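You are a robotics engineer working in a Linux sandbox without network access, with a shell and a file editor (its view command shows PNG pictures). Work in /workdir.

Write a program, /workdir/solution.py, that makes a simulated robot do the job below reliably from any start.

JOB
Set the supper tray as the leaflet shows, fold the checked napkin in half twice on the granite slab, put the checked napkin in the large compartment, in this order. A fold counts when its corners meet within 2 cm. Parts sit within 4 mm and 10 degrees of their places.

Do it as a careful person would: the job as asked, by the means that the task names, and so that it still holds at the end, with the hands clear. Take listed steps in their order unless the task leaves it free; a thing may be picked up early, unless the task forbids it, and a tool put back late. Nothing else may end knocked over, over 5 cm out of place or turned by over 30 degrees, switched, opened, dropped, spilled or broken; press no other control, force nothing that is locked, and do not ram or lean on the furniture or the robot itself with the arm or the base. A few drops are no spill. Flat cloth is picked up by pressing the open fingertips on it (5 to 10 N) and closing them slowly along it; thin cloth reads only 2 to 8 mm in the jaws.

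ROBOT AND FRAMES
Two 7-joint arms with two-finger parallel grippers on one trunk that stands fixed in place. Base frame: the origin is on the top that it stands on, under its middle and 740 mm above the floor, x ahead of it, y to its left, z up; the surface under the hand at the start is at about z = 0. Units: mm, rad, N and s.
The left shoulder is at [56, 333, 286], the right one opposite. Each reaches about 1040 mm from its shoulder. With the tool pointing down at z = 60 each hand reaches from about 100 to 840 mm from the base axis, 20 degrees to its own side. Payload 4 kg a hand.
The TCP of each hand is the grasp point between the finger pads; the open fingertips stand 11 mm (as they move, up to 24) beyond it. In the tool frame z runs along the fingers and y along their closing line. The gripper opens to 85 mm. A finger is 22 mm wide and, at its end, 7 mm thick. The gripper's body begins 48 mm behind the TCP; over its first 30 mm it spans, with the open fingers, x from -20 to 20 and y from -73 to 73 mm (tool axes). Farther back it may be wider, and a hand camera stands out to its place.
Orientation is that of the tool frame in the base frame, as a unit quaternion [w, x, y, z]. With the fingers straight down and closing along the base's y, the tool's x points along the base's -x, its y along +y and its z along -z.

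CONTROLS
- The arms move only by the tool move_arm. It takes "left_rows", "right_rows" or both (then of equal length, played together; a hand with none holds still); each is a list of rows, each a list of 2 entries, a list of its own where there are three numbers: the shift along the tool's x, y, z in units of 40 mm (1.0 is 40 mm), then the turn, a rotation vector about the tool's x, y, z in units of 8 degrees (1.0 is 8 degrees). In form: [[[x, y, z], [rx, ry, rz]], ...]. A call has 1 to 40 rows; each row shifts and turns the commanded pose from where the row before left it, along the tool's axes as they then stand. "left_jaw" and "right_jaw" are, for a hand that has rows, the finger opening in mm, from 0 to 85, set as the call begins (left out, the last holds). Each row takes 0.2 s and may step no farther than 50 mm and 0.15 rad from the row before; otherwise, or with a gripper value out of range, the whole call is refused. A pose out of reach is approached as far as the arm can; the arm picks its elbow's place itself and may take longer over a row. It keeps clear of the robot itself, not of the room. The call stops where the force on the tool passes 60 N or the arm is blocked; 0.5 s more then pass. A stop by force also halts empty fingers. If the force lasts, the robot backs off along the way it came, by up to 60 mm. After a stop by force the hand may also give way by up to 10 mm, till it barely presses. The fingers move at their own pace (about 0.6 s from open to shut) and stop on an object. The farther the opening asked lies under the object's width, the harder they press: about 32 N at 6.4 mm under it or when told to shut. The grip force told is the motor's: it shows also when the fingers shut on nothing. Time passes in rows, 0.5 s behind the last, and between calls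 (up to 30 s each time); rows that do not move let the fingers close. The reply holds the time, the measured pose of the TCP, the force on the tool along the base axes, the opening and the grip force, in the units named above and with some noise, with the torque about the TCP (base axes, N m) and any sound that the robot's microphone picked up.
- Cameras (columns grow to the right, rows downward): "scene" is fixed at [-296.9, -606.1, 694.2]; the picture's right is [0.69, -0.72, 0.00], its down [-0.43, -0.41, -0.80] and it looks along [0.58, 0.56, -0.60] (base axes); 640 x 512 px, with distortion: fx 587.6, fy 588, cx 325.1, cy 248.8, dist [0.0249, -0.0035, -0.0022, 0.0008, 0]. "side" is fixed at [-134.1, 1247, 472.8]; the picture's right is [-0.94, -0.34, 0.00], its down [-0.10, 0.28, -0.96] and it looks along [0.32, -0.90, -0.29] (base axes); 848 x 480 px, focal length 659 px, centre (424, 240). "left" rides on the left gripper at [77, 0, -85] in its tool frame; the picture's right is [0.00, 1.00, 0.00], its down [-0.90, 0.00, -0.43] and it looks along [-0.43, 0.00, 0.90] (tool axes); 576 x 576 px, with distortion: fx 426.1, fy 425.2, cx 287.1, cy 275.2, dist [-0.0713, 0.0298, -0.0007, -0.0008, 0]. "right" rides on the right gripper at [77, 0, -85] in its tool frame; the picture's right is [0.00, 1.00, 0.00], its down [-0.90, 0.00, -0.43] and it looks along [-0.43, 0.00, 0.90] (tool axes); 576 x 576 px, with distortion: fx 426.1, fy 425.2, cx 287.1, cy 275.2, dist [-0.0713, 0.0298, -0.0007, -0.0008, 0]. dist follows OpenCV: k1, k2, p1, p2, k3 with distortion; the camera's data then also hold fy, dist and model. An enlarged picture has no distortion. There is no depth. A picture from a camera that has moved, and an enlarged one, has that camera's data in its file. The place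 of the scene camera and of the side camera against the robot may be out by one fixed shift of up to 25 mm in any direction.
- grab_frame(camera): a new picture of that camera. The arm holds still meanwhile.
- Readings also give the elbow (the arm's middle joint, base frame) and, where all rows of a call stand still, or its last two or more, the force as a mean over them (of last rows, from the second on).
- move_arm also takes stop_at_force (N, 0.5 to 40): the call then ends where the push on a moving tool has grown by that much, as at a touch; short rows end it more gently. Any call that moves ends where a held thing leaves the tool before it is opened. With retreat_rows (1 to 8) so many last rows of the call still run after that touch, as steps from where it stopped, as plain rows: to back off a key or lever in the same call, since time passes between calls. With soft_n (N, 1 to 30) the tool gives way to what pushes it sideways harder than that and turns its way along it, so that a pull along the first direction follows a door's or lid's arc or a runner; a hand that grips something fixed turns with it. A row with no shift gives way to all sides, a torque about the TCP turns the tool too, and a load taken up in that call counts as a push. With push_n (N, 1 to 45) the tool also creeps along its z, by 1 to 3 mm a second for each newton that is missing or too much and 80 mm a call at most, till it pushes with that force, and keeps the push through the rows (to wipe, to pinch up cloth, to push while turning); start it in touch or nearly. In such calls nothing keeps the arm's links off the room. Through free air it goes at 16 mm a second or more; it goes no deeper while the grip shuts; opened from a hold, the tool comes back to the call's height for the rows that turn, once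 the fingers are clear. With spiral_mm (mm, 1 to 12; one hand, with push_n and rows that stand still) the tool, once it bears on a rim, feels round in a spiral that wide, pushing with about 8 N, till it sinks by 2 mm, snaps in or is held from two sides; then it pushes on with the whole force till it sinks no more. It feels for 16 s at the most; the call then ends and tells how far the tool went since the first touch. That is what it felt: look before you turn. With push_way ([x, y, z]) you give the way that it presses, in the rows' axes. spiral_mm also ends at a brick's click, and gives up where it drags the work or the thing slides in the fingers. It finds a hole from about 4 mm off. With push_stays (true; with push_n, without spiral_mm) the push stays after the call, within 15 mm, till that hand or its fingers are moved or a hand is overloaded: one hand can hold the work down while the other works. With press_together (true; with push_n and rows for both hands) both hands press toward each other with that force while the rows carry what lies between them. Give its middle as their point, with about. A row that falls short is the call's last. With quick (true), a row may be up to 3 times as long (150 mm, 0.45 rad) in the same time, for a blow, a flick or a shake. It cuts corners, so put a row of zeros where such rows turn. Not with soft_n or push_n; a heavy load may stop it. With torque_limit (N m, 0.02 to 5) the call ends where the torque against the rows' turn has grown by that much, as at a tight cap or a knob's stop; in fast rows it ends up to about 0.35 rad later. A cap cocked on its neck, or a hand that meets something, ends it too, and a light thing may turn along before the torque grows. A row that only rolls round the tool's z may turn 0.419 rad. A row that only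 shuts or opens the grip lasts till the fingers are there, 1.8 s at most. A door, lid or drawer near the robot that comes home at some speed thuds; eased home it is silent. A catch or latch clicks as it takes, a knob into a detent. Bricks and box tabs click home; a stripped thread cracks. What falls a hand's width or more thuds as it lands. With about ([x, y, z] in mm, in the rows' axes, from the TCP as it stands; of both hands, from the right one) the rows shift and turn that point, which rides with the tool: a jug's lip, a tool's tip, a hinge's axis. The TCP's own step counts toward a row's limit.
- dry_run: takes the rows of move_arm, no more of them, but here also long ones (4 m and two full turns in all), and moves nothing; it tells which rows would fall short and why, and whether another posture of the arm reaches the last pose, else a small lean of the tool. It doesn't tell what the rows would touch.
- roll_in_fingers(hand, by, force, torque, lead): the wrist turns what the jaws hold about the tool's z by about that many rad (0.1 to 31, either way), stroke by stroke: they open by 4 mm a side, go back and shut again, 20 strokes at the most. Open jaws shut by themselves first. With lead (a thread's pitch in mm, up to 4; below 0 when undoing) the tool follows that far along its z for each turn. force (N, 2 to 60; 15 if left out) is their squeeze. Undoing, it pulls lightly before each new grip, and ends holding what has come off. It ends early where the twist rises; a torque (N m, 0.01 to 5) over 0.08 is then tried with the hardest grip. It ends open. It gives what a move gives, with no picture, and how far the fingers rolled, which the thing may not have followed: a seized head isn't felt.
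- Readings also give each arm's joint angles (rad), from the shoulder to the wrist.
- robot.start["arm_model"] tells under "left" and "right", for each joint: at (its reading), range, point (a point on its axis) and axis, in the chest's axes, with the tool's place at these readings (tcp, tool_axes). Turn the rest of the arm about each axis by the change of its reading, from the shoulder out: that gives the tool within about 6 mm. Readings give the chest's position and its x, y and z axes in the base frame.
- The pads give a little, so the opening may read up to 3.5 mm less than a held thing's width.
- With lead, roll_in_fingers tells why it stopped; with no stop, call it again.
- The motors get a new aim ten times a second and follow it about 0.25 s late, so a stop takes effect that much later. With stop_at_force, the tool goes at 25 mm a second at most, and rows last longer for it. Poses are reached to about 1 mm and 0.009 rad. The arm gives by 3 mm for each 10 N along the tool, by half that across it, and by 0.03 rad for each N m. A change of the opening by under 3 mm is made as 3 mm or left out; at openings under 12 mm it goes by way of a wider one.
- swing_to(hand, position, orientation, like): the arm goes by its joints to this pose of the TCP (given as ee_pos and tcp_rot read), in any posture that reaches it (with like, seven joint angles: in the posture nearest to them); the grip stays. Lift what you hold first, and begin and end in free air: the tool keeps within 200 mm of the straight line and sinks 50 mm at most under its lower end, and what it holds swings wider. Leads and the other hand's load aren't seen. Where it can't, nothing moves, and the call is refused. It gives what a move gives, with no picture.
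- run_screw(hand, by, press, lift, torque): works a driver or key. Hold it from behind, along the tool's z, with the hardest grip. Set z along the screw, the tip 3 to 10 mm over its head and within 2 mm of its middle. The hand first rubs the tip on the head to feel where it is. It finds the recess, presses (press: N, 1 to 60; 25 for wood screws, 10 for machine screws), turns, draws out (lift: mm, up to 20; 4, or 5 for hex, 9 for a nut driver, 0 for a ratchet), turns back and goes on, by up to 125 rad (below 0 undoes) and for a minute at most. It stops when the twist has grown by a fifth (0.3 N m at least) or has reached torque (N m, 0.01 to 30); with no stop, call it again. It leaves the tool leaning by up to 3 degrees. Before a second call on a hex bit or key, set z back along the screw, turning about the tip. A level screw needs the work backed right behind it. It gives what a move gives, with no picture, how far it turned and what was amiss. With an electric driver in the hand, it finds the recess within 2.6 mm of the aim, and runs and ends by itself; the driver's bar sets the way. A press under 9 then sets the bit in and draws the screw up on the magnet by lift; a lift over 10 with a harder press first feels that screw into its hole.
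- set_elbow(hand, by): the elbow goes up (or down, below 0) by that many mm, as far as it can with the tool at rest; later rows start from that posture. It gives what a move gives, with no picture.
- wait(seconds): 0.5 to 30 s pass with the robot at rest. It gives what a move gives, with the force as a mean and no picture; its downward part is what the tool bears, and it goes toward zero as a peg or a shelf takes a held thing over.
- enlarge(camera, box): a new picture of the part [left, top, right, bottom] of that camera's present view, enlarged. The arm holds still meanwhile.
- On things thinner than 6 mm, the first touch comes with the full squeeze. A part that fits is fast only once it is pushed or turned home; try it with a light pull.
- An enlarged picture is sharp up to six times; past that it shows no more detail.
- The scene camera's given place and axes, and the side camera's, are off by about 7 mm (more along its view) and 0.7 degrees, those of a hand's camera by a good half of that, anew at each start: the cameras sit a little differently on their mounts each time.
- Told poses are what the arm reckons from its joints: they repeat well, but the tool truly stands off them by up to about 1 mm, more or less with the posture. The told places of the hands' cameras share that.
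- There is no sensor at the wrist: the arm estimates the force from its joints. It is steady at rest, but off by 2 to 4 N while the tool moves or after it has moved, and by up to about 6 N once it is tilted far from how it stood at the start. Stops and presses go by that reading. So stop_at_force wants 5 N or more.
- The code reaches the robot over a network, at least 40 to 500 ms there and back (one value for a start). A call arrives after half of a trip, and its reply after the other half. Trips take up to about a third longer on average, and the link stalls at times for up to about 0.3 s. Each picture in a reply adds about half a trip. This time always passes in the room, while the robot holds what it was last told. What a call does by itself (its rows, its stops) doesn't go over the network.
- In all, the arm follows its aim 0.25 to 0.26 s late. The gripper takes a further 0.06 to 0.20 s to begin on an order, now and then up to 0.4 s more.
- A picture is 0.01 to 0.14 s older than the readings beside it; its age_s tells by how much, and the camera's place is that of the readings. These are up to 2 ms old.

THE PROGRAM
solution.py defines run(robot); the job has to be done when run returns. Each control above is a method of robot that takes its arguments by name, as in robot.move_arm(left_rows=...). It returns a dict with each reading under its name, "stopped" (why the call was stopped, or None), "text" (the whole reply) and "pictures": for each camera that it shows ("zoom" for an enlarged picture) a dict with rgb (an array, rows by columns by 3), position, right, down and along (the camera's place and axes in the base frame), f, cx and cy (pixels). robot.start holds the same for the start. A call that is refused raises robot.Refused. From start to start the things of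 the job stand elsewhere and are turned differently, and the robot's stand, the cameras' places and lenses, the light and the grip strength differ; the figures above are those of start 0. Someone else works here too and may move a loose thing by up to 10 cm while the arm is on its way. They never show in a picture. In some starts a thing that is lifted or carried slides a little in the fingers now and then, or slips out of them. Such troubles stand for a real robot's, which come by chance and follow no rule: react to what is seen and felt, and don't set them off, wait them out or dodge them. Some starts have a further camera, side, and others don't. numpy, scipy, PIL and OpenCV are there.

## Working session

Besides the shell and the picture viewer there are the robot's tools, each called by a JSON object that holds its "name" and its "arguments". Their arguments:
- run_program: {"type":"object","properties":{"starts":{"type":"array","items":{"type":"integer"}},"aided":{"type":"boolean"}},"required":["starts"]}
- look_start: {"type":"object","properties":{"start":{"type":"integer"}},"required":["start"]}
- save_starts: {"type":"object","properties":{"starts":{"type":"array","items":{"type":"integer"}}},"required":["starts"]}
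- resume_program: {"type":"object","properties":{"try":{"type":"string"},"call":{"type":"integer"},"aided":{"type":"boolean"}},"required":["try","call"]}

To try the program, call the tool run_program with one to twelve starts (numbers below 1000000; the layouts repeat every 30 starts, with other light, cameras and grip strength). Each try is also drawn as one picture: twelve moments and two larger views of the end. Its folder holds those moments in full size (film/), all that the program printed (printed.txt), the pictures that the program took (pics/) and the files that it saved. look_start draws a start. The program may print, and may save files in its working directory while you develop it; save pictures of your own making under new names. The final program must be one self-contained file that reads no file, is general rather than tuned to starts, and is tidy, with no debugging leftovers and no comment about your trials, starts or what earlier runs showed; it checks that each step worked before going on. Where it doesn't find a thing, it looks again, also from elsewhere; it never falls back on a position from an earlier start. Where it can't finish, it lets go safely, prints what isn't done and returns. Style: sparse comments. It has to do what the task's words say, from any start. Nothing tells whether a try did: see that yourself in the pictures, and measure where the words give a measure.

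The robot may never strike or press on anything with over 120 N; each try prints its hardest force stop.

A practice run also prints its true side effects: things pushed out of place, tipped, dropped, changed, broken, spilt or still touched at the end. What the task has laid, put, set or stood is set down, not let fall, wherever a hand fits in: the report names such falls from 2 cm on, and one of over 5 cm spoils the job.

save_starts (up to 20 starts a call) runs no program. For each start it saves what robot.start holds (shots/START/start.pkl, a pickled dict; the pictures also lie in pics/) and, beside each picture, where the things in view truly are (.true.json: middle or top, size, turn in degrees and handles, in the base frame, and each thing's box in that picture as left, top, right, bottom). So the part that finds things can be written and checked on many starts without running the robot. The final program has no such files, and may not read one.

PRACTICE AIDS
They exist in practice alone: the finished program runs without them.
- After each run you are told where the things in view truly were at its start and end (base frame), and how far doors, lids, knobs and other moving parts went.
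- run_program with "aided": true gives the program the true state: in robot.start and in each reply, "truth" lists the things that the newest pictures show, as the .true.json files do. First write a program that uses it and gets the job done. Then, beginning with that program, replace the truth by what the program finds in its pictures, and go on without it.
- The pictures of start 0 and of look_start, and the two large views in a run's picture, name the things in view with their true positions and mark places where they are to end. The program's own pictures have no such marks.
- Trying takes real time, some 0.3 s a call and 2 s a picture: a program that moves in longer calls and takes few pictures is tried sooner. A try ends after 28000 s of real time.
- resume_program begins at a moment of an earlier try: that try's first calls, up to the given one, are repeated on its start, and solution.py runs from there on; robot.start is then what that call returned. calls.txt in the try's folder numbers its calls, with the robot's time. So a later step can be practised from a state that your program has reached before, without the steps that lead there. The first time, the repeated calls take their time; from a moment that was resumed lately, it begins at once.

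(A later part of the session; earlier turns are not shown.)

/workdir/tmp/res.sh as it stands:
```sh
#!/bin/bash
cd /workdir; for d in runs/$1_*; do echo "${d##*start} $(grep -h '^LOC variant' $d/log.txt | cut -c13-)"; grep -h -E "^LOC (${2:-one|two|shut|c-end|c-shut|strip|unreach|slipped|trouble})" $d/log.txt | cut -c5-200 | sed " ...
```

{"name": "run_program", "arguments": {"starts": [8640,8672,8707,8743,8760,8792,8821,8853,8903,8911,8943,8971], "aided": true}}

```text
start 8640: the program ran to its end; ended at 158 s after 61 calls; force stops 0; side effects: none; picture: runs/039_start8640/film.png
truly, at the start (base frame, mm): soup cup middle [277.0, 378.0, 34.0], turned -109.0 degrees; soup cup cover middle [344.0, 318.0, 17.0], turned -93.0 degrees; salt pot middle [447.0, 454.0, 27.0], turned 125.0 degrees; pepper pot middle [530.0, 531.0, 27.0], turned -140.0 degrees; relish dish middle [460.0, 334.0, 16.0], turned -91.0 degrees; beech soup spoon middle [193.0, 418.0, 7.0], turned -59.0 degrees; checked napkin middle [371.0, -241.0, 8.0], its own corners [[209.0, -69.0, 9.0], [202.0, -392.0, 9.0], [525.0, -406.0, 9.0], [532.0, -82.0, 9.0]], 100% lying open; granite slab top [371.0, -240.0, 8.0], turned -91.0 degrees; large compartment top [301.0, 161.0, 6.0], turned -91.0 degrees; leaflet middle [646.0, 176.0, 133.0], turned -91.0 degrees; supper tray middle [357.0, 130.0, 9.0], turned -91.0 degrees
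truly, at the end (base frame, mm): soup cup middle [277.0, 378.0, 34.0], turned -109.0 degrees; soup cup cover middle [344.0, 318.0, 17.0], turned -93.0 degrees; salt pot middle [447.0, 454.0, 27.0], turned 125.0 degrees; pepper pot middle [530.0, 531.0, 27.0], turned -140.0 degrees; relish dish middle [460.0, 334.0, 16.0], turned -91.0 degrees; beech soup spoon middle [193.0, 418.0, 7.0], turned -59.0 degrees; checked napkin middle [307.0, 168.0, 22.0], its own corners [[215.0, 221.0, 7.0], [247.0, 226.0, 19.0], [404.0, 205.0, 13.0], [313.0, 135.0, 14.0]], 25% lying open; granite slab top [371.0, -240.0, 8.0], turned -91.0 degrees; large compartment top [301.0, 161.0, 6.0], turned -91.0 degrees; supper tray middle [357.0, 130.0, 9.0], turned -91.0 degrees; leaflet middle [646.0, 176.0, 133.0], turned -91.0 degrees
truly, parts that move: white pizza box left front ear turns from 90 (shut) to 0 (open) degrees: -0 at the start, -0 to -0 on the way, -0 at the end

start 8672: the program ran to its end; ended at 196 s after 74 calls; force stops 0; side effects: none; picture: runs/039_start8672/film.png
truly, at the start (base frame, mm): soup cup middle [270.0, 428.0, 34.0], turned -118.0 degrees; soup cup cover middle [388.0, 401.0, 17.0], turned -88.0 degrees; salt pot middle [488.0, 572.0, 27.0], turned 119.0 degrees; pepper pot middle [584.0, 579.0, 27.0], turned -162.0 degrees; relish dish middle [500.0, 486.0, 16.0], turned -52.0 degrees; beech soup spoon middle [170.0, 454.0, 7.0], turned -52.0 degrees; checked napkin middle [371.0, -170.0, 8.0], its own corners [[209.0, 2.0, 9.0], [202.0, -322.0, 9.0], [525.0, -335.0, 9.0], [532.0, -12.0, 9.0]], 100% lying open; granite slab top [371.0, -169.0, 8.0], turned -91.0 degrees; large compartment top [301.0, 232.0, 6.0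], turned -91.0 degrees; empanada middle [422.0, 695.0, 23.0], turned -88.0 degrees; empanada middle [340.0, 696.0, 23.0], turned -97.0 degrees; walnut board middle [340.0, 696.0, 6.0], turned -91.0 degrees; empanada middle [258.0, 698.0, 23.0], turned -86.0 degrees; white pizza box inner wall middle [352.0, 834.0, 2.0], turned to 0.0 degrees (shut 90.0, open 0.0); supper tray middle [357.0, 201.0, 9.0], turned -91.0 degrees; white pizza box wall top middle [352.0, 861.0, 2.0], turned to -0.0 degrees (shut 90.0, open 0.0)
truly, at the end (base frame, mm): soup cup middle [270.0, 428.0, 34.0], turned -118.0 degrees; soup cup cover middle [388.0, 401.0, 17.0], turned -88.0 degrees; salt pot middle [488.0, 572.0, 27.0], turned 119.0 degrees; pepper pot middle [584.0, 579.0, 27.0], turned -162.0 degrees; relish dish middle [500.0, 486.0, 16.0], turned -52.0 degrees; beech soup spoon middle [170.0, 454.0, 7.0], turned -52.0 degrees; checked napkin middle [309.0, 247.0, 12.0], its own corners [[245.0, 336.0, 14.0], [235.0, 313.0, 10.0], [244.0, 330.0, 11.0], [240.0, 329.0, 10.0]], 26% lying open; granite slab top [371.0, -169.0, 8.0], turned -91.0 degrees; large compartment top [301.0, 232.0, 6.0], turned -91.0 degrees; supper tray middle [357.0, 201.0, 9.0], turned -91.0 degrees; leaflet middle [646.0, 247.0, 133.0], turned -91.0 degrees
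truly, parts that move: white pizza box inner wall turns from 90 (shut) to 0 (open) degrees: 0 at the start, 0 to 0 on the way, 0 at the end; white pizza box wall top turns from 90 (shut) to 0 (open) degrees: -0 at the start, -0 to -0 on the way, -0 at the end; white pizza box left front ear turns from 90 (shut) to 0 (open) degrees: -0 at the start, -0 to -0 on the way, -0 at the end

start 8707: the program ran to its end; ended at 158 s after 64 calls; force stops 0; side effects: none; picture: runs/039_start8707/film.png
truly, at the start (base frame, mm): soup cup middle [195.0, 393.0, 34.0], turned -91.0 degrees; soup cup cover middle [359.0, 448.0, 17.0], turned -61.0 degrees; salt pot middle [471.0, 526.0, 27.0], turned -104.0 degrees; pepper pot middle [545.0, 609.0, 27.0], turned -119.0 degrees; relish dish middle [511.0, 457.0, 16.0], turned -95.0 degrees; beech soup spoon middle [264.0, 553.0, 7.0], turned -97.0 degrees; checked napkin middle [407.0, -135.0, 8.0], its own corners [[244.0, 37.0, 9.0], [237.0, -286.0, 9.0], [560.0, -300.0, 9.0], [567.0, 24.0, 9.0]], 100% lying open; granite slab top [406.0, -134.0, 8.0], turned -91.0 degrees; large compartment top [336.0, 267.0, 6.0], turned -91.0 degrees; supper tray middle [392.0, 236.0, 9.0], turned -91.0 degrees; empanada middle [457.0, 730.0, 23.0], turned -88.0 degrees; leaflet middle [682.0, 282.0, 133.0], turned -91.0 degrees; empanada middle [375.0, 732.0, 23.0], turned -97.0 degrees; walnut board middle [375.0, 732.0, 6.0], turned -91.0 degrees; empanada middle [293.0, 733.0, 23.0], turned -86.0 degrees
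truly, at the end (base frame, mm): soup cup middle [195.0, 393.0, 34.0], turned -91.0 degrees; soup cup cover middle [359.0, 448.0, 17.0], turned -61.0 degrees; salt pot middle [471.0, 526.0, 27.0], turned -104.0 degrees; pepper pot middle [545.0, 609.0, 27.0], turned -119.0 degrees; relish dish middle [511.0, 457.0, 16.0], turned -95.0 degrees; beech soup spoon middle [264.0, 553.0, 7.0], turned -97.0 degrees; checked napkin middle [347.0, 286.0, 12.0], its own corners [[319.0, 360.0, 7.0], [291.0, 346.0, 17.0], [292.0, 377.0, 21.0], [284.0, 378.0, 22.0]], 25% lying open; granite slab top [406.0, -134.0, 8.0], turned -91.0 degrees; large compartment top [336.0, 267.0, 6.0], turned -91.0 degrees; supper tray middle [392.0, 236.0, 9.0], turned -91.0 degrees; leaflet middle [682.0, 282.0, 133.0], turned -91.0 degrees

start 8743: the program ran to its end; ended at 162 s after 71 calls; force stops 0; side effects: none; picture: runs/039_start8743/film.png
truly, at the start (base frame, mm): soup cup middle [270.0, 349.0, 34.0], turned -82.0 degrees; soup cup cover middle [416.0, 380.0, 17.0], turned -92.0 degrees; salt pot middle [472.0, 497.0, 27.0], turned 49.0 degrees; pepper pot middle [510.0, 434.0, 27.0], turned -59.0 degrees; relish dish middle [536.0, 542.0, 16.0], turned -54.0 degrees; beech soup spoon middle [328.0, 483.0, 7.0], turned -88.0 degrees; checked napkin middle [407.0, -205.0, 8.0], its own corners [[244.0, -33.0, 9.0], [237.0, -357.0, 9.0], [560.0, -370.0, 9.0], [567.0, -47.0, 9.0]], 100% lying open; granite slab top [406.0, -205.0, 8.0], turned -91.0 degrees; large compartment top [336.0, 197.0, 6.0], turned -91.0 degrees; leaflet middle [682.0, 233.0, 133.0], turned -91.0 degrees; supper tray middle [392.0, 166.0, 9.0], turned -91.0 degrees; empanada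 middle [457.0, 660.0, 23.0], turned -88.0 degrees; empanada middle [375.0, 661.0, 23.0], turned -97.0 degrees; walnut board middle [375.0, 661.0, 6.0], turned -91.0 degrees; empanada middle [293.0, 662.0, 23.0], turned -86.0 degrees
truly, at the end (base frame, mm): soup cup middle [270.0, 349.0, 34.0], turned -82.0 degrees; soup cup cover middle [416.0, 380.0, 17.0], turned -92.0 degrees; salt pot middle [472.0, 497.0, 27.0], turned 49.0 degrees; pepper pot middle [510.0, 434.0, 27.0], turned -59.0 degrees; relish dish middle [536.0, 542.0, 16.0], turned -54.0 degrees; beech soup spoon middle [328.0, 483.0, 7.0], turned -88.0 degrees; checked napkin middle [336.0, 116.0, 11.0], its own corners [[250.0, 15.0, 1.0], [261.0, 270.0, 7.0], [271.0, 270.0, 7.0], [264.0, 20.0, 2.0]], 45% lying open; granite slab top [406.0, -205.0, 8.0], turned -91.0 degrees; large compartment top [336.0, 197.0, 6.0], turned -91.0 degrees; supper tray middle [392.0, 166.0, 9.0], turned -91.0 degrees; leaflet middle [682.0, 233.0, 133.0], turned -91.0 degrees
truly, parts that move: white pizza box left front ear turns from 90 (shut) to 0 (open) degrees: -0 at the start, -0 to -0 on the way, -0 at the end

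start 8760: the program ran to its end; ended at 156 s after 60 calls; force stops 0; side effects: none; picture: runs/039_start8760/film.png
truly, at the start (base frame, mm): soup cup middle [277.0, 378.0, 34.0], turned -109.0 degrees; soup cup cover middle [344.0, 318.0, 17.0], turned -93.0 degrees; salt pot middle [447.0, 454.0, 27.0], turned 125.0 degrees; pepper pot middle [530.0, 531.0, 27.0], turned -140.0 degrees; relish dish middle [460.0, 334.0, 16.0], turned -91.0 degrees; beech soup spoon middle [193.0, 418.0, 7.0], turned -59.0 degrees; checked napkin middle [371.0, -241.0, 8.0], its own corners [[209.0, -69.0, 9.0], [202.0, -392.0, 9.0], [525.0, -406.0, 9.0], [532.0, -82.0, 9.0]], 100% lying open; granite slab top [371.0, -240.0, 8.0], turned -91.0 degrees; large compartment top [301.0, 161.0, 6.0], turned -91.0 degrees; empanada middle [422.0, 624.0, 23.0], turned -88.0 degrees; leaflet middle [646.0, 176.0, 133.0], turned -91.0 degrees; empanada middle [340.0, 626.0, 23.0], turned -97.0 degrees; walnut board middle [340.0, 626.0, 6.0], turned -91.0 degrees; supper tray middle [357.0, 130.0, 9.0], turned -91.0 degrees; empanada middle [258.0, 627.0, 23.0], turned -86.0 degrees
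truly, at the end (base frame, mm): soup cup middle [277.0, 378.0, 34.0], turned -109.0 degrees; soup cup cover middle [344.0, 318.0, 17.0], turned -93.0 degrees; salt pot middle [447.0, 454.0, 27.0], turned 125.0 degrees; pepper pot middle [530.0, 531.0, 27.0], turned -140.0 degrees; relish dish middle [460.0, 334.0, 16.0], turned -91.0 degrees; beech soup spoon middle [193.0, 418.0, 7.0], turned -59.0 degrees; checked napkin middle [297.0, 127.0, 11.0], its own corners [[220.0, 212.0, 7.0], [216.0, 196.0, 9.0], [216.0, 197.0, 7.0], [230.0, 203.0, 9.0]], 26% lying open; granite slab top [371.0, -240.0, 8.0], turned -91.0 degrees; large compartment top [301.0, 161.0, 6.0], turned -91.0 degrees; supper tray middle [357.0, 130.0, 9.0], turned -91.0 degrees; leaflet middle [646.0, 176.0, 133.0], turned -91.0 degrees

start 8792: the program ran to its end; ended at 187 s after 70 calls; force stops 0; side effects: none; picture: runs/039_start8792/film.png
truly, at the start (base frame, mm): soup cup middle [270.0, 428.0, 34.0], turned -118.0 degrees; soup cup cover middle [388.0, 401.0, 17.0], turned -88.0 degrees; salt pot middle [488.0, 572.0, 27.0], turned 119.0 degrees; pepper pot middle [584.0, 579.0, 27.0], turned -162.0 degrees; relish dish middle [500.0, 486.0, 16.0], turned -52.0 degrees; beech soup spoon middle [170.0, 454.0, 7.0], turned -52.0 degrees; checked napkin middle [371.0, -170.0, 8.0], its own corners [[209.0, 2.0, 9.0], [202.0, -322.0, 9.0], [525.0, -335.0, 9.0], [532.0, -12.0, 9.0]], 100% lying open; granite slab top [371.0, -169.0, 8.0], turned -91.0 degrees; large compartment top [301.0, 232.0, 6.0], turned -91.0 degrees; supper tray middle [357.0, 201.0, 9.0], turned -91.0 degrees; leaflet middle [646.0, 247.0, 133.0], turned -91.0 degrees; empanada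 middle [422.0, 695.0, 23.0], turned -88.0 degrees; empanada middle [340.0, 696.0, 23.0], turned -97.0 degrees; walnut board middle [340.0, 696.0, 6.0], turned -91.0 degrees; empanada middle [258.0, 698.0, 23.0], turned -86.0 degrees
truly, at the end (base frame, mm): soup cup middle [270.0, 428.0, 34.0], turned -118.0 degrees; soup cup cover middle [388.0, 401.0, 17.0], turned -88.0 degrees; salt pot middle [488.0, 572.0, 27.0], turned 119.0 degrees; pepper pot middle [584.0, 579.0, 27.0], turned -162.0 degrees; relish dish middle [500.0, 486.0, 16.0], turned -52.0 degrees; beech soup spoon middle [170.0, 454.0, 7.0], turned -52.0 degrees; checked napkin middle [244.0, 189.0, 18.0], its own corners [[85.0, 129.0, 26.0], [349.0, 292.0, 45.0], [361.0, 288.0, 25.0], [118.0, 140.0, 1.0]], 32% lying open; granite slab top [371.0, -169.0, 8.0], turned -91.0 degrees; large compartment top [301.0, 232.0, 6.0], turned -91.0 degrees; supper tray middle [357.0, 201.0, 9.0], turned -91.0 degrees; leaflet middle [646.0, 247.0, 133.0], turned -91.0 degrees

start 8821: the program ran to its end; ended at 54 s after 21 calls; force stops 0; side effects: none; picture: runs/039_start8821/film.png
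truly, at the start (base frame, mm): soup cup middle [119.0, -215.0, 34.0], turned -61.0 degrees; soup cup cover middle [304.0, -238.0, 17.0], turned -103.0 degrees; salt pot middle [503.0, -54.0, 27.0], turned 155.0 degrees; pepper pot middle [505.0, -152.0, 27.0], turned -71.0 degrees; relish dish middle [434.0, -202.0, 16.0], turned -82.0 degrees; beech soup spoon middle [233.0, -122.0, 7.0], turned -121.0 degrees; checked napkin middle [371.0, -806.0, 8.0], its own corners [[209.0, -634.0, 9.0], [202.0, -958.0, 9.0], [525.0, -972.0, 9.0], [532.0, -648.0, 9.0]], 100% lying open; granite slab top [371.0, -806.0, 8.0], turned -91.0 degrees; large compartment top [301.0, -404.0, 6.0], turned -91.0 degrees; empanada middle [422.0, 59.0, 23.0], turned -88.0 degrees; supper tray middle [357.0, -435.0, 9.0], turned -91.0 degrees; leaflet middle [646.0, -390.0, 133.0], turned -91.0 degrees; empanada middle [340.0, 60.0, 23.0], turned -97.0 degrees; walnut board middle [340.0, 60.0, 6.0], turned -91.0 degrees; empanada middle [258.0, 61.0, 23.0], turned -86.0 degrees; white pizza box inner wall middle [352.0, 198.0, 2.0], turned to 0.0 degrees (shut 90.0, open 0.0)
truly, at the end (base frame, mm): soup cup middle [119.0, -215.0, 34.0], turned -61.0 degrees; soup cup cover middle [304.0, -238.0, 17.0], turned -103.0 degrees; salt pot middle [503.0, -54.0, 27.0], turned 155.0 degrees; pepper pot middle [505.0, -152.0, 27.0], turned -71.0 degrees; relish dish middle [434.0, -202.0, 16.0], turned -82.0 degrees; beech soup spoon middle [233.0, -122.0, 7.0], turned -121.0 degrees; checked napkin middle [380.0, -866.0, 13.0], its own corners [[224.0, -843.0, 10.0], [211.0, -948.0, 9.0], [535.0, -954.0, 9.0], [526.0, -947.0, 19.0]], 52% lying open; granite slab top [371.0, -806.0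, 8.0], turned -91.0 degrees; large compartment top [301.0, -404.0, 6.0], turned -91.0 degrees
truly, parts that move: white pizza box inner wall turns from 90 (shut) to 0 (open) degrees: 0 at the start, 0 to 0 on the way, 0 at the end

start 8853: the program ran to its end; ended at 53 s after 19 calls; force stops 0; side effects: none; picture: runs/039_start8853/film.png
truly, at the start (base frame, mm): soup cup middle [98.0, -72.0, 34.0], turned -141.0 degrees; soup cup cover middle [260.0, -11.0, 17.0], turned -125.0 degrees; salt pot middle [429.0, 120.0, 27.0], turned 133.0 degrees; pepper pot middle [475.0, 150.0, 27.0], turned -144.0 degrees; relish dish middle [401.0, -43.0, 16.0], turned -117.0 degrees; beech soup spoon middle [228.0, 78.0, 7.0], turned -80.0 degrees; checked napkin middle [371.0, -594.0, 8.0], its own corners [[209.0, -422.0, 9.0], [202.0, -746.0, 9.0], [525.0, -759.0, 9.0], [532.0, -436.0, 9.0]], 100% lying open; granite slab top [371.0, -593.0, 8.0], turned -91.0 degrees; large compartment top [301.0, -192.0, 6.0], turned -91.0 degrees; supper tray middle [357.0, -223.0, 9.0], turned -91.0 degrees; leaflet middle [646.0, -178.0, 133.0], turned -91.0 degrees; empanada middle [422.0, 271.0, 23.0], turned -88.0 degrees; empanada middle [340.0, 272.0, 23.0], turned -97.0 degrees; walnut board middle [340.0, 272.0, 6.0], turned -91.0 degrees; empanada middle [258.0, 273.0, 23.0], turned -86.0 degrees
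truly, at the end (base frame, mm): soup cup middle [98.0, -72.0, 34.0], turned -141.0 degrees; soup cup cover middle [260.0, -11.0, 17.0], turned -125.0 degrees; salt pot middle [429.0, 120.0, 27.0], turned 133.0 degrees; pepper pot middle [475.0, 150.0, 27.0], turned -144.0 degrees; relish dish middle [401.0, -43.0, 16.0], turned -117.0 degrees; beech soup spoon middle [228.0, 78.0, 7.0], turned -80.0 degrees; checked napkin middle [371.0, -594.0, 8.0], its own corners [[209.0, -422.0, 9.0], [202.0, -746.0, 9.0], [525.0, -759.0, 9.0], [532.0, -436.0, 9.0]], 100% lying open; granite slab top [371.0, -593.0, 8.0], turned -91.0 degrees; large compartment top [301.0, -192.0, 6.0], turned -91.0 degrees; white pizza box left back ear middle [241.0, 707.0, 2.0], turned to 0.0 degrees (shut 90.0, open 0.0)
truly, parts that move: white pizza box left back ear turns from 90 (shut) to 0 (open) degrees: 0 at the start, 0 to 0 on the way, 0 at the end

start 8903: the program ran to its end; ended at 135 s after 56 calls; force stops 0; side effects: none; picture: runs/039_start8903/film.png
truly, at the start (base frame, mm): soup cup middle [100.0, 68.0, 34.0], turned -82.0 degrees; soup cup cover middle [263.0, 34.0, 17.0], turned -61.0 degrees; salt pot middle [514.0, 137.0, 27.0], turned 87.0 degrees; pepper pot middle [450.0, 173.0, 27.0], turned 61.0 degrees; relish dish middle [419.0, 83.0, 16.0], turned -73.0 degrees; beech soup spoon middle [273.0, 144.0, 7.0], turned -67.0 degrees; checked napkin middle [371.0, -524.0, 8.0], its own corners [[209.0, -352.0, 9.0], [202.0, -675.0, 9.0], [525.0, -689.0, 9.0], [532.0, -365.0, 9.0]], 100% lying open; granite slab top [371.0, -523.0, 8.0], turned -91.0 degrees; large compartment top [301.0, -122.0, 6.0], turned -91.0 degrees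; leaflet middle [646.0, -107.0, 133.0], turned -91.0 degrees; supper tray middle [357.0, -152.0, 9.0], turned -91.0 degrees
truly, at the end (base frame, mm): soup cup middle [100.0, 68.0, 34.0], turned -82.0 degrees; soup cup cover middle [263.0, 34.0, 17.0], turned -61.0 degrees; salt pot middle [514.0, 137.0, 27.0], turned 87.0 degrees; pepper pot middle [450.0, 173.0, 27.0], turned 61.0 degrees; relish dish middle [419.0, 83.0, 16.0], turned -73.0 degrees; beech soup spoon middle [273.0, 144.0, 7.0], turned -67.0 degrees; checked napkin middle [304.0, -127.0, 10.0], its own corners [[220.0, -201.0, 7.0], [227.0, -196.0, 9.0], [235.0, -213.0, 7.0], [242.0, -212.0, 10.0]], 28% lying open; granite slab top [371.0, -523.0, 8.0], turned -91.0 degrees; large compartment top [301.0, -122.0, 6.0], turned -91.0 degrees; supper tray middle [357.0, -152.0, 9.0], turned -91.0 degrees; leaflet middle [646.0, -107.0, 133.0], turned -91.0 degrees
truly, parts that move: white pizza box back wall turns from 90 (shut) to 0 (open) degrees: -0 at the start, -0 to -0 on the way, -0 at the end; white pizza box left side turns from 90 (shut) to 0 (open) degrees: 0 at the start, 0 to 0 on the way, 0 at the end; white pizza box right side turns from 90 (shut) to 0 (open) degrees: 0 at the start, 0 to 0 on the way, 0 at the end; white pizza box right back ear turns from 90 (shut) to 0 (open) degrees: 0 at the start, 0 to 0 on the way, 0 at the end; white pizza box front wall turns from 90 (shut) to 0 (open) degrees: -0 at the start, -0 to -0 on the way, -0 at the end; white pizza box lid turns from 90 (shut) to 0 (open) degrees: 0 at the start, 0 to 0 on the way, 0 at the end

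start 8911: the program ran to its end; ended at 28 s after 10 calls; force stops 0; side effects: none; picture: runs/039_start8911/film.png
truly, at the start (base frame, mm): soup cup middle [119.0, -215.0, 34.0], turned -61.0 degrees; soup cup cover middle [304.0, -238.0, 17.0], turned -103.0 degrees; salt pot middle [503.0, -54.0, 27.0], turned 155.0 degrees; pepper pot middle [505.0, -152.0, 27.0], turned -71.0 degrees; relish dish middle [434.0, -202.0, 16.0], turned -82.0 degrees; beech soup spoon middle [233.0, -122.0, 7.0], turned -121.0 degrees; checked napkin middle [371.0, -806.0, 8.0], its own corners [[209.0, -634.0, 9.0], [202.0, -958.0, 9.0], [525.0, -972.0, 9.0], [532.0, -648.0, 9.0]], 100% lying open; granite slab top [371.0, -806.0, 8.0], turned -91.0 degrees; large compartment top [301.0, -404.0, 6.0], turned -91.0 degrees; empanada middle [340.0, 60.0, 23.0], turned -97.0 degrees; empanada middle [422.0, 59.0, 23.0], turned -88.0 degrees; walnut board middle [340.0, 60.0, 6.0], turned -91.0 degrees; empanada middle [258.0, 61.0, 23.0], turned -86.0 degrees; supper tray middle [357.0, -435.0, 9.0], turned -91.0 degrees; leaflet middle [646.0, -390.0, 133.0], turned -91.0 degrees; white pizza box inner wall middle [352.0, 198.0, 2.0], turned to 0.0 degrees (shut 90.0, open 0.0)
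truly, at the end (base frame, mm): soup cup middle [119.0, -215.0, 34.0], turned -61.0 degrees; soup cup cover middle [304.0, -238.0, 17.0], turned -103.0 degrees; salt pot middle [503.0, -54.0, 27.0], turned 155.0 degrees; pepper pot middle [505.0, -152.0, 27.0], turned -71.0 degrees; relish dish middle [434.0, -202.0, 16.0], turned -82.0 degrees; beech soup spoon middle [233.0, -122.0, 7.0], turned -121.0 degrees; checked napkin middle [371.0, -806.0, 8.0], its own corners [[209.0, -634.0, 9.0], [202.0, -958.0, 9.0], [525.0, -972.0, 9.0], [532.0, -648.0, 9.0]], 100% lying open; granite slab top [371.0, -806.0, 8.0], turned -91.0 degrees; large compartment top [301.0, -404.0, 6.0], turned -91.0 degrees
truly, parts that move: white pizza box inner wall turns from 90 (shut) to 0 (open) degrees: 0 at the start, 0 to 0 on the way, 0 at the end

start 8943: the program ran to its end; ended at 52 s after 21 calls; force stops 0; side effects: none; picture: runs/039_start8943/film.png
truly, at the start (base frame, mm): soup cup middle [98.0, -72.0, 34.0], turned -141.0 degrees; soup cup cover middle [260.0, -11.0, 17.0], turned -125.0 degrees; salt pot middle [429.0, 120.0, 27.0], turned 133.0 degrees; pepper pot middle [475.0, 150.0, 27.0], turned -144.0 degrees; relish dish middle [401.0, -43.0, 16.0], turned -117.0 degrees; beech soup spoon middle [228.0, 78.0, 7.0], turned -80.0 degrees; checked napkin middle [371.0, -594.0, 8.0], its own corners [[209.0, -422.0, 9.0], [202.0, -746.0, 9.0], [525.0, -759.0, 9.0], [532.0, -436.0, 9.0]], 100% lying open; granite slab top [371.0, -593.0, 8.0], turned -91.0 degrees; large compartment top [301.0, -192.0, 6.0], turned -91.0 degrees; supper tray middle [357.0, -223.0, 9.0], turned -91.0 degrees; leaflet middle [646.0, -178.0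, 133.0], turned -91.0 degrees
truly, at the end (base frame, mm): soup cup middle [98.0, -72.0, 34.0], turned -141.0 degrees; soup cup cover middle [260.0, -11.0, 17.0], turned -125.0 degrees; salt pot middle [429.0, 120.0, 27.0], turned 133.0 degrees; pepper pot middle [475.0, 150.0, 27.0], turned -144.0 degrees; relish dish middle [401.0, -43.0, 16.0], turned -117.0 degrees; beech soup spoon middle [228.0, 78.0, 7.0], turned -80.0 degrees; checked napkin middle [377.0, -661.0, 11.0], its own corners [[216.0, -746.0, 9.0], [212.0, -736.0, 9.0], [535.0, -741.0, 9.0], [519.0, -670.0, 43.0]], 53% lying open; granite slab top [371.0, -593.0, 8.0], turned -91.0 degrees; large compartment top [301.0, -192.0, 6.0], turned -91.0 degrees
truly, parts that move: white pizza box left back ear turns from 90 (shut) to 0 (open) degrees: 0 at the start, 0 to 0 on the way, 0 at the end

start 8971: the program ran to its end; ended at 46 s after 19 calls; force stops 0; side effects: none; picture: runs/039_start8971/film.png
truly, at the start (base frame, mm): soup cup middle [119.0, -215.0, 34.0], turned -61.0 degrees; soup cup cover middle [304.0, -238.0, 17.0], turned -103.0 degrees; salt pot middle [503.0, -54.0, 27.0], turned 155.0 degrees; pepper pot middle [505.0, -152.0, 27.0], turned -71.0 degrees; relish dish middle [434.0, -202.0, 16.0], turned -82.0 degrees; beech soup spoon middle [233.0, -122.0, 7.0], turned -121.0 degrees; checked napkin middle [371.0, -806.0, 8.0], its own corners [[209.0, -634.0, 9.0], [202.0, -958.0, 9.0], [525.0, -972.0, 9.0], [532.0, -648.0, 9.0]], 100% lying open; granite slab top [371.0, -806.0, 8.0], turned -91.0 degrees; large compartment top [301.0, -404.0, 6.0], turned -91.0 degrees; empanada middle [422.0, 59.0, 23.0], turned -88.0 degrees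; empanada middle [340.0, 60.0, 23.0], turned -97.0 degrees; walnut board middle [340.0, 60.0, 6.0], turned -91.0 degrees; empanada middle [258.0, 61.0, 23.0], turned -86.0 degrees; supper tray middle [357.0, -435.0, 9.0], turned -91.0 degrees; white pizza box inner wall middle [352.0, 198.0, 2.0], turned to 0.0 degrees (shut 90.0, open 0.0); white pizza box wall top middle [352.0, 225.0, 2.0], turned to -0.0 degrees (shut 90.0, open 0.0)
truly, at the end (base frame, mm): soup cup middle [119.0, -215.0, 34.0], turned -61.0 degrees; soup cup cover middle [304.0, -238.0, 17.0], turned -103.0 degrees; salt pot middle [503.0, -54.0, 27.0], turned 155.0 degrees; pepper pot middle [505.0, -152.0, 27.0], turned -71.0 degrees; relish dish middle [434.0, -202.0, 16.0], turned -82.0 degrees; beech soup spoon middle [233.0, -122.0, 7.0], turned -121.0 degrees; checked napkin middle [380.0, -866.0, 13.0], its own corners [[228.0, -834.0, 10.0], [212.0, -948.0, 9.0], [535.0, -954.0, 9.0], [525.0, -944.0, 22.0]], 52% lying open; granite slab top [371.0, -806.0, 8.0], turned -91.0 degrees; large compartment top [301.0, -404.0, 6.0], turned -91.0 degrees
truly, parts that move: white pizza box inner wall turns from 90 (shut) to 0 (open) degrees: 0 at the start, 0 to 0 on the way, 0 at the end; white pizza box wall top turns from 90 (shut) to 0 (open) degrees: -0 at the start, -0 to -0 on the way, -0 at the end
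```

```bash
cd /workdir; bash tmp/res.sh 039 'shut |one|before|two|c-|trouble|stopped'; python tmp/tagm.py 039 8 230 'two,c-shut,zoom,end' 8640 8672 8707 8743 8760 8792 8903
```

```text
8640 {'mode': 'scoop'}
   shut [1.9,1.9] 1-3 [-289,-12] 2-4 [-285,-6] top 25 
   one  1-3 [-14,-9] 2-4 [-14,0] top 29 
   before [23.7] 1-3 [-13,-9] 2-4 [-13,-1] top 29 {hang: 9.0,rimerr: -1.6,true: [5,4]}
   two  K1 [-8,-6] K2 [-4,-3] K4 [-4,-9] sp 10 top 35 
   c-drawn  K1 [-8,-6] K2 [-4,-3] K4 [-5,-9] sp 10 top 32 {jut: 17.0}
   c-shut [10.9] K1 [-8,-7] K2 [-4,-4] K4 [-4,-9] sp 11 top 42 {facing: -91}
   c-up [10.4] K1 [-15,61] K2 [-25,64] K4 [-2,50] sp 69 top 216 
   c-held [7.7] K1 [-90,-93] K2 [-178,-14] K4 [-30,-1] sp 179 top 65 
   c-end  K1 [-100,-85] K2 [-189,-14] K4 [-32,5] sp 190 top 65 {off: [6,6],size: [155,155]}
8672 {'depth': 40}
   shut [2.0,2.0] 1-3 [-288,-8] 2-4 [-285,-3] top 25 
   one  1-3 [-21,-6] 2-4 [-15,2] top 26 
   stopped stopped in row 2 (right hand): the held thing left the tool; the commanded pose is now the measured one
   before [23.9] 1-3 [-21,-6] 2-4 [-15,3] top 26 {hang: 9.4,rimerr: 0.9,true: [8,11]}
   two  K1 [-11,-5] K2 [-12,5] K4 [-10,3] sp 13 top 31 
   c-shut [3.2] K1 [-11,-5] K2 [-12,1] K4 [-9,-13] sp 16 top 37 {facing: -91}
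   c-up [2.9] K1 [20,40] K2 [5,40] K4 [18,45] sp 48 top 187 
   c-held [2.9] K1 [5,-8] K2 [1,-7] K4 [9,-23] sp 25 top 39 
   c-end  K1 [5,-7] K2 [1,-6] K4 [9,-23] sp 25 top 38 {off: [7,14],size: [159,153]}
8707 {'depth': 36, 'still': 1}
   shut [1.9,1.9] 1-3 [-295,-9] 2-4 [-288,-5] top 25 
   one  1-3 [-19,-3] 2-4 [-10,2] top 24 
   before [24.5] 1-3 [-19,-3] 2-4 [-10,3] top 24 {hang: 9.0,rimerr: -1.7,true: [4,7]}
   two  K1 [-14,-2] K2 [-8,-6] K4 [-7,-5] sp 14 top 27 
   c-shut [11.2] K1 [-14,-2] K2 [-7,-7] K4 [-7,-10] sp 14 top 43 {facing: -91}
   c-up [1.9] K1 [6,54] K2 [3,57] K4 [3,65] sp 65 top 188 
   c-held [3.1] K1 [36,17] K2 [28,16] K4 [27,-17] sp 40 top 40 
   c-end  K1 [35,17] K2 [27,16] K4 [28,-15] sp 39 top 34 {off: [9,17],size: [168,143]}
8743 {'mode': 'edge', 'depth': 36, 'spare': 10}
   shut [2.1,2.1] 1-3 [-291,-14] 2-4 [-285,-7] top 24 
   one  1-3 [-25,-6] 2-4 [-12,1] top 25 
   stopped stopped in row 2 (right hand): the held thing left the tool; the commanded pose is now the measured one
   before [23.7] 1-3 [-25,-5] 2-4 [-12,1] top 25 {hang: 9.1,rimerr: -0.5,true: [6,7]}
   two  K1 [-14,-4] K2 [-13,-7] K4 [-8,-10] sp 15 top 30 
   c-shut [2.1] K1 [-18,-5] K2 [-27,-11] K4 [-18,-11] sp 29 top 39 {facing: 89}
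   c-up [2.1] K1 [-19,-4] K2 [-28,-99] K4 [-20,-119] sp 120 top 194 
   c-held [2.1] K1 [-14,5] K2 [-21,245] K4 [-10,245] sp 246 top 39 
   c-end  K1 [-14,5] K2 [-14,255] K4 [-4,255] sp 256 top 27 {off: [1,-81],size: [278,156]}
8760 {'mode': 'scoop', 'jut': 25, 'deep': 10, 'tend': 25}
   shut [2.1,2.1] 1-3 [-287,-18] 2-4 [-296,-12] top 25 
   one  1-3 [-24,-6] 2-4 [-15,3] top 27 
   before [23.7] 1-3 [-24,-6] 2-4 [-15,3] top 27 {hang: 10.4,rimerr: -0.1,true: [8,11]}
   two  K1 [-12,-4] K2 [0,-9] K4 [0,-10] sp 13 top 31 
   c-drawn  K1 [-12,-4] K2 [-1,-9] K4 [0,-10] sp 13 top 24 {jut: 23.5}
   c-shut [3.9] K1 [-12,-3] K2 [0,-9] K4 [1,-10] sp 15 top 49 {facing: -91}
   c-up [3.9] K1 [-16,10] K2 [-7,8] K4 [-3,20] sp 20 top 226 
   c-held [5.3] K1 [-9,-8] K2 [4,-14] K4 [4,-16] sp 16 top 43 
   c-end  K1 [-10,-9] K2 [4,-15] K4 [4,-16] sp 16 top 36 {off: [-4,-37],size: [160,149]}
8792 {'mode': 'edge', 'depth': 30, 'spare': 16, 'still': 1}
   shut [2.2,2.2] 1-3 [-294,-12] 2-4 [-295,-1] top 25 
   one  1-3 [-15,-7] 2-4 [-13,0] top 25 
   before [24.8] 1-3 [-15,-7] 2-4 [-13,0] top 25 {hang: 9.4,rimerr: -0.8,true: [6,6]}
   two  K1 [-10,-5] K2 [-8,-2] K4 [-4,-6] sp 11 top 31 
   c-shut [2.9] K1 [-13,-6] K2 [-22,-9] K4 [-10,-11] sp 24 top 35 {facing: -1}
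   c-up [2.5] K1 [-14,-5] K2 [-23,-77] K4 [-9,-85] sp 85 top 199 
   c-held [2.5] K1 [-22,21] K2 [-269,168] K4 [-249,178] sp 318 top 46 
   c-end  K1 [-33,11] K2 [-273,162] K4 [-261,166] sp 319 top 49 {off: [-55,-42],size: [257,118]}
8821 {'mode': 'scoop'}
   shut [2.0] 1-3 [-317,-25] 2-4 [-324,-1] top 23 
   one  1-3 [-7,-9] 2-4 [-105,11] top 40 
8853 {'depth': 40}
   shut [0.0] 1-3 [-323,0] 2-4 [-324,0] top 11 
   one  1-3 [-323,0] 2-4 [-324,0] top 11 
8903 {'depth': 36, 'still': 1}
   shut [2.0] 1-3 [-318,-42] 2-4 [-324,-9] top 23 
   one  1-3 [-5,-8] 2-4 [9,2] top 24 
   stopped stopped in row 2 (right hand): the held thing left the tool; the commanded pose is now the measured one
   before [24.4] 1-3 [-6,-7] 2-4 [8,2] top 24 {hang: 9.7,rimerr: -2.1,true: [14,16]}
   two  K1 [-5,-4] K2 [0,7] K4 [-9,6] sp 12 top 36 
   c-shut [7.1] K1 [-5,-4] K2 [0,7] K4 [-9,4] sp 12 top 37 {facing: 89}
   c-up [2.4] K1 [-8,12] K2 [8,60] K4 [-1,54] sp 61 top 190 
   c-held [2.8] K1 [-1,7] K2 [-12,-15] K4 [-17,-9] sp 25 top 38 
   c-end  K1 [-1,7] K2 [-12,-15] K4 [-17,-9] sp 25 top 34 {off: [3,-5],size: [160,157]}
8911 {'mode': 'edge', 'depth': 36, 'spare': 10}
   trouble the slabs edges werent seen
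8943 {'mode': 'scoop', 'jut': 25, 'deep': 10, 'tend': 25}
   shut [2.0] 1-3 [-317,-32] 2-4 [-324,-5] top 23 
   one  1-3 [-71,-18] 2-4 [10,4] top 43 
8971 {'depth': 26, 'still': 1}
   shut [2.0] 1-3 [-316,-26] 2-4 [-324,-2] top 22 
   one  1-3 [-10,-10] 2-4 [-114,14] top 37 
```

View /workdir/tmp/m1.png

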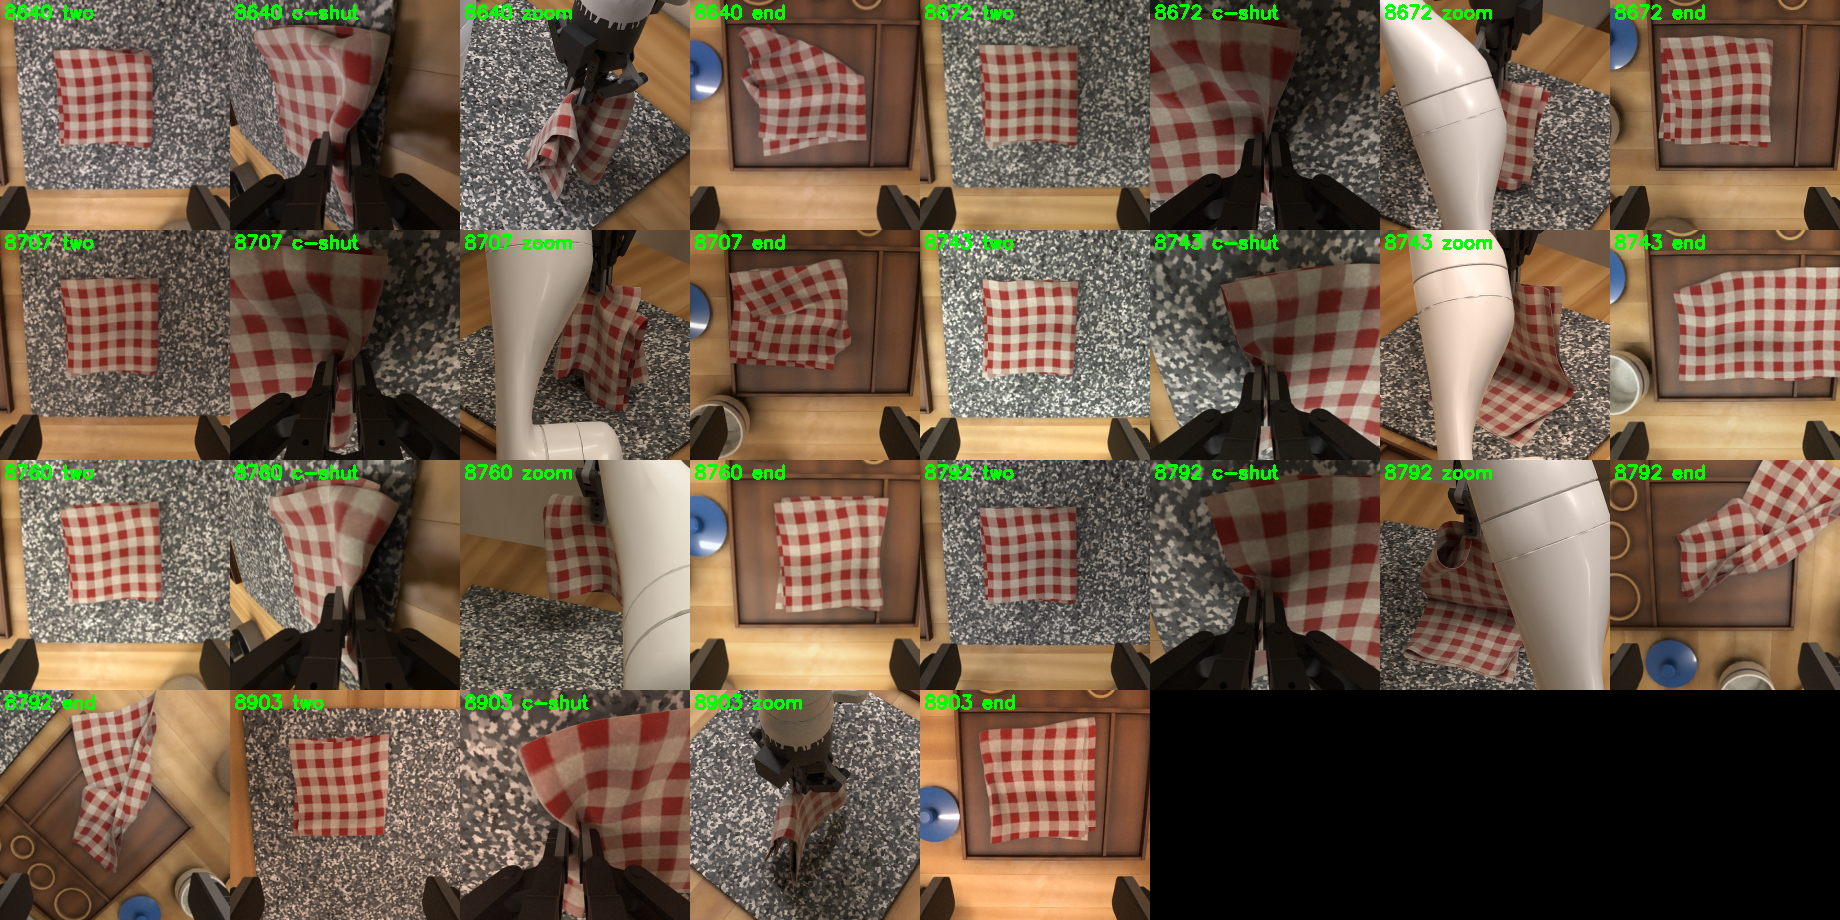

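```bash
cd /workdir && python tmp/tagm.py 039 6 300 'flat,one' 8821 8853 8903 8911 8943 8971; cat runs/039_start8853/log.txt | tail -12 | cut -c1-220; ls *.md notes* 2>/dev/null; for f in dev/y[1-6].py; do echo "== $f"; grep -E "^V ?=|^#" -A2 $f | cut -c1-420; done
```

```text
29.9 move_arm right {'right_rows': 18, 'right_jaw': 85.0} -> [315.9, -592.6, 428.8] F [-1.5, -1.4, 4.9] T [0.38, 0.27, -0.31] gap 85.3 0.1 q [0.6, -0.13, 1.42, 1.51, -0.05, 1.49, 0.82]  real 4.1
34.8 move_arm right {'right_rows': 11, 'right_jaw': 36.0} -> [459.2, -458.2, 82.6] F [0.5, 0.7, 3.3] T [-0.02, 0.28, -0.17] gap 36.4 0.0 q [2.25, -0.71, 2.34, 1.93, 0.71, 0.8, -0.34]  real 4.4
36.2 move_arm right {'right_rows': 3} -> [459.2, -458.4, 37.8] F [1.8, 0.6, 3.6] T [0.11, 0.53, -0.3] gap 36.4 0.0 q [2.3, -0.79, 2.43, 1.96, 0.81, 0.7, -0.42]  real 1.9
37.7 move_arm right {'push_n': 7, 'right_rows': 3} -> [459.7, -459.0, 35.2] F [2.3, 0.9, 3.4] T [-0.05, 0.63, -0.26] gap 36.4 0.1 q [2.3, -0.8, 2.43, 1.96, 0.82, 0.69, -0.43]  real 4.8
39.3 move_arm right {'push_n': 7, 'right_rows': 2, 'right_jaw': 0.0} -> [459.8, -459.1, 33.8] F [2.4, 1.0, 3.7] T [-0.11, 0.63, -0.26] gap 0.0 18.0 q [2.31, -0.8, 2.44, 1.96, 0.82, 0.69, -0.43]  real 4.2
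LOC shut [0.0] 1-3 [-323, 0] 2-4 [-324, 0] top 11 
45.2 move_arm right {'right_rows': 25} -> [463.8, -705.4, 42.3] F [0.6, 0.2, 3.2] T [-0.52, 0.31, -0.26] gap 0.0 17.4 q [1.96, -1.39, 2.07, 0.76, 0.69, 1.74, 0.75]  real 8.3
LOC held [0.0] 1-3 [-323, 0] 2-4 [-324, 0] top 11 
46.7 move_arm right {'right_rows': 1, 'right_jaw': 22.0} -> [463.7, -705.6, 42.4] F [0.4, 0.1, 3.3] T [-0.49, 0.31, -0.26] gap 22.0 0.0 q [1.96, -1.39, 2.07, 0.76, 0.69, 1.74, 0.75]  real 3.4
48.5 move_arm right {'right_rows': 4} -> [466.4, -717.8, 134.6] F [2.0, -1.3, 3.6] T [-0.23, 0.43, -0.61] gap 22.0 0.0 q [2.01, -1.29, 2.07, 0.59, 0.64, 1.93, 0.79]  real 2.4
52.1 move_arm right {'right_rows': 10, 'right_jaw': 85.0} -> [319.6, -657.1, 380.5] F [1.3, -3.0, 2.8] T [0.54, 0.45, -0.25] gap 85.3 0.0 q [1.04, -0.47, 1.57, 1.52, 0.36, 1.42, 0.54]  real 3.5
LOC one  1-3 [-323, 0] 2-4 [-324, 0] top 11 
== dev/y1.py
== dev/y2.py
== dev/y3.py
== dev/y4.py
== dev/y5.py
== dev/y6.py
```

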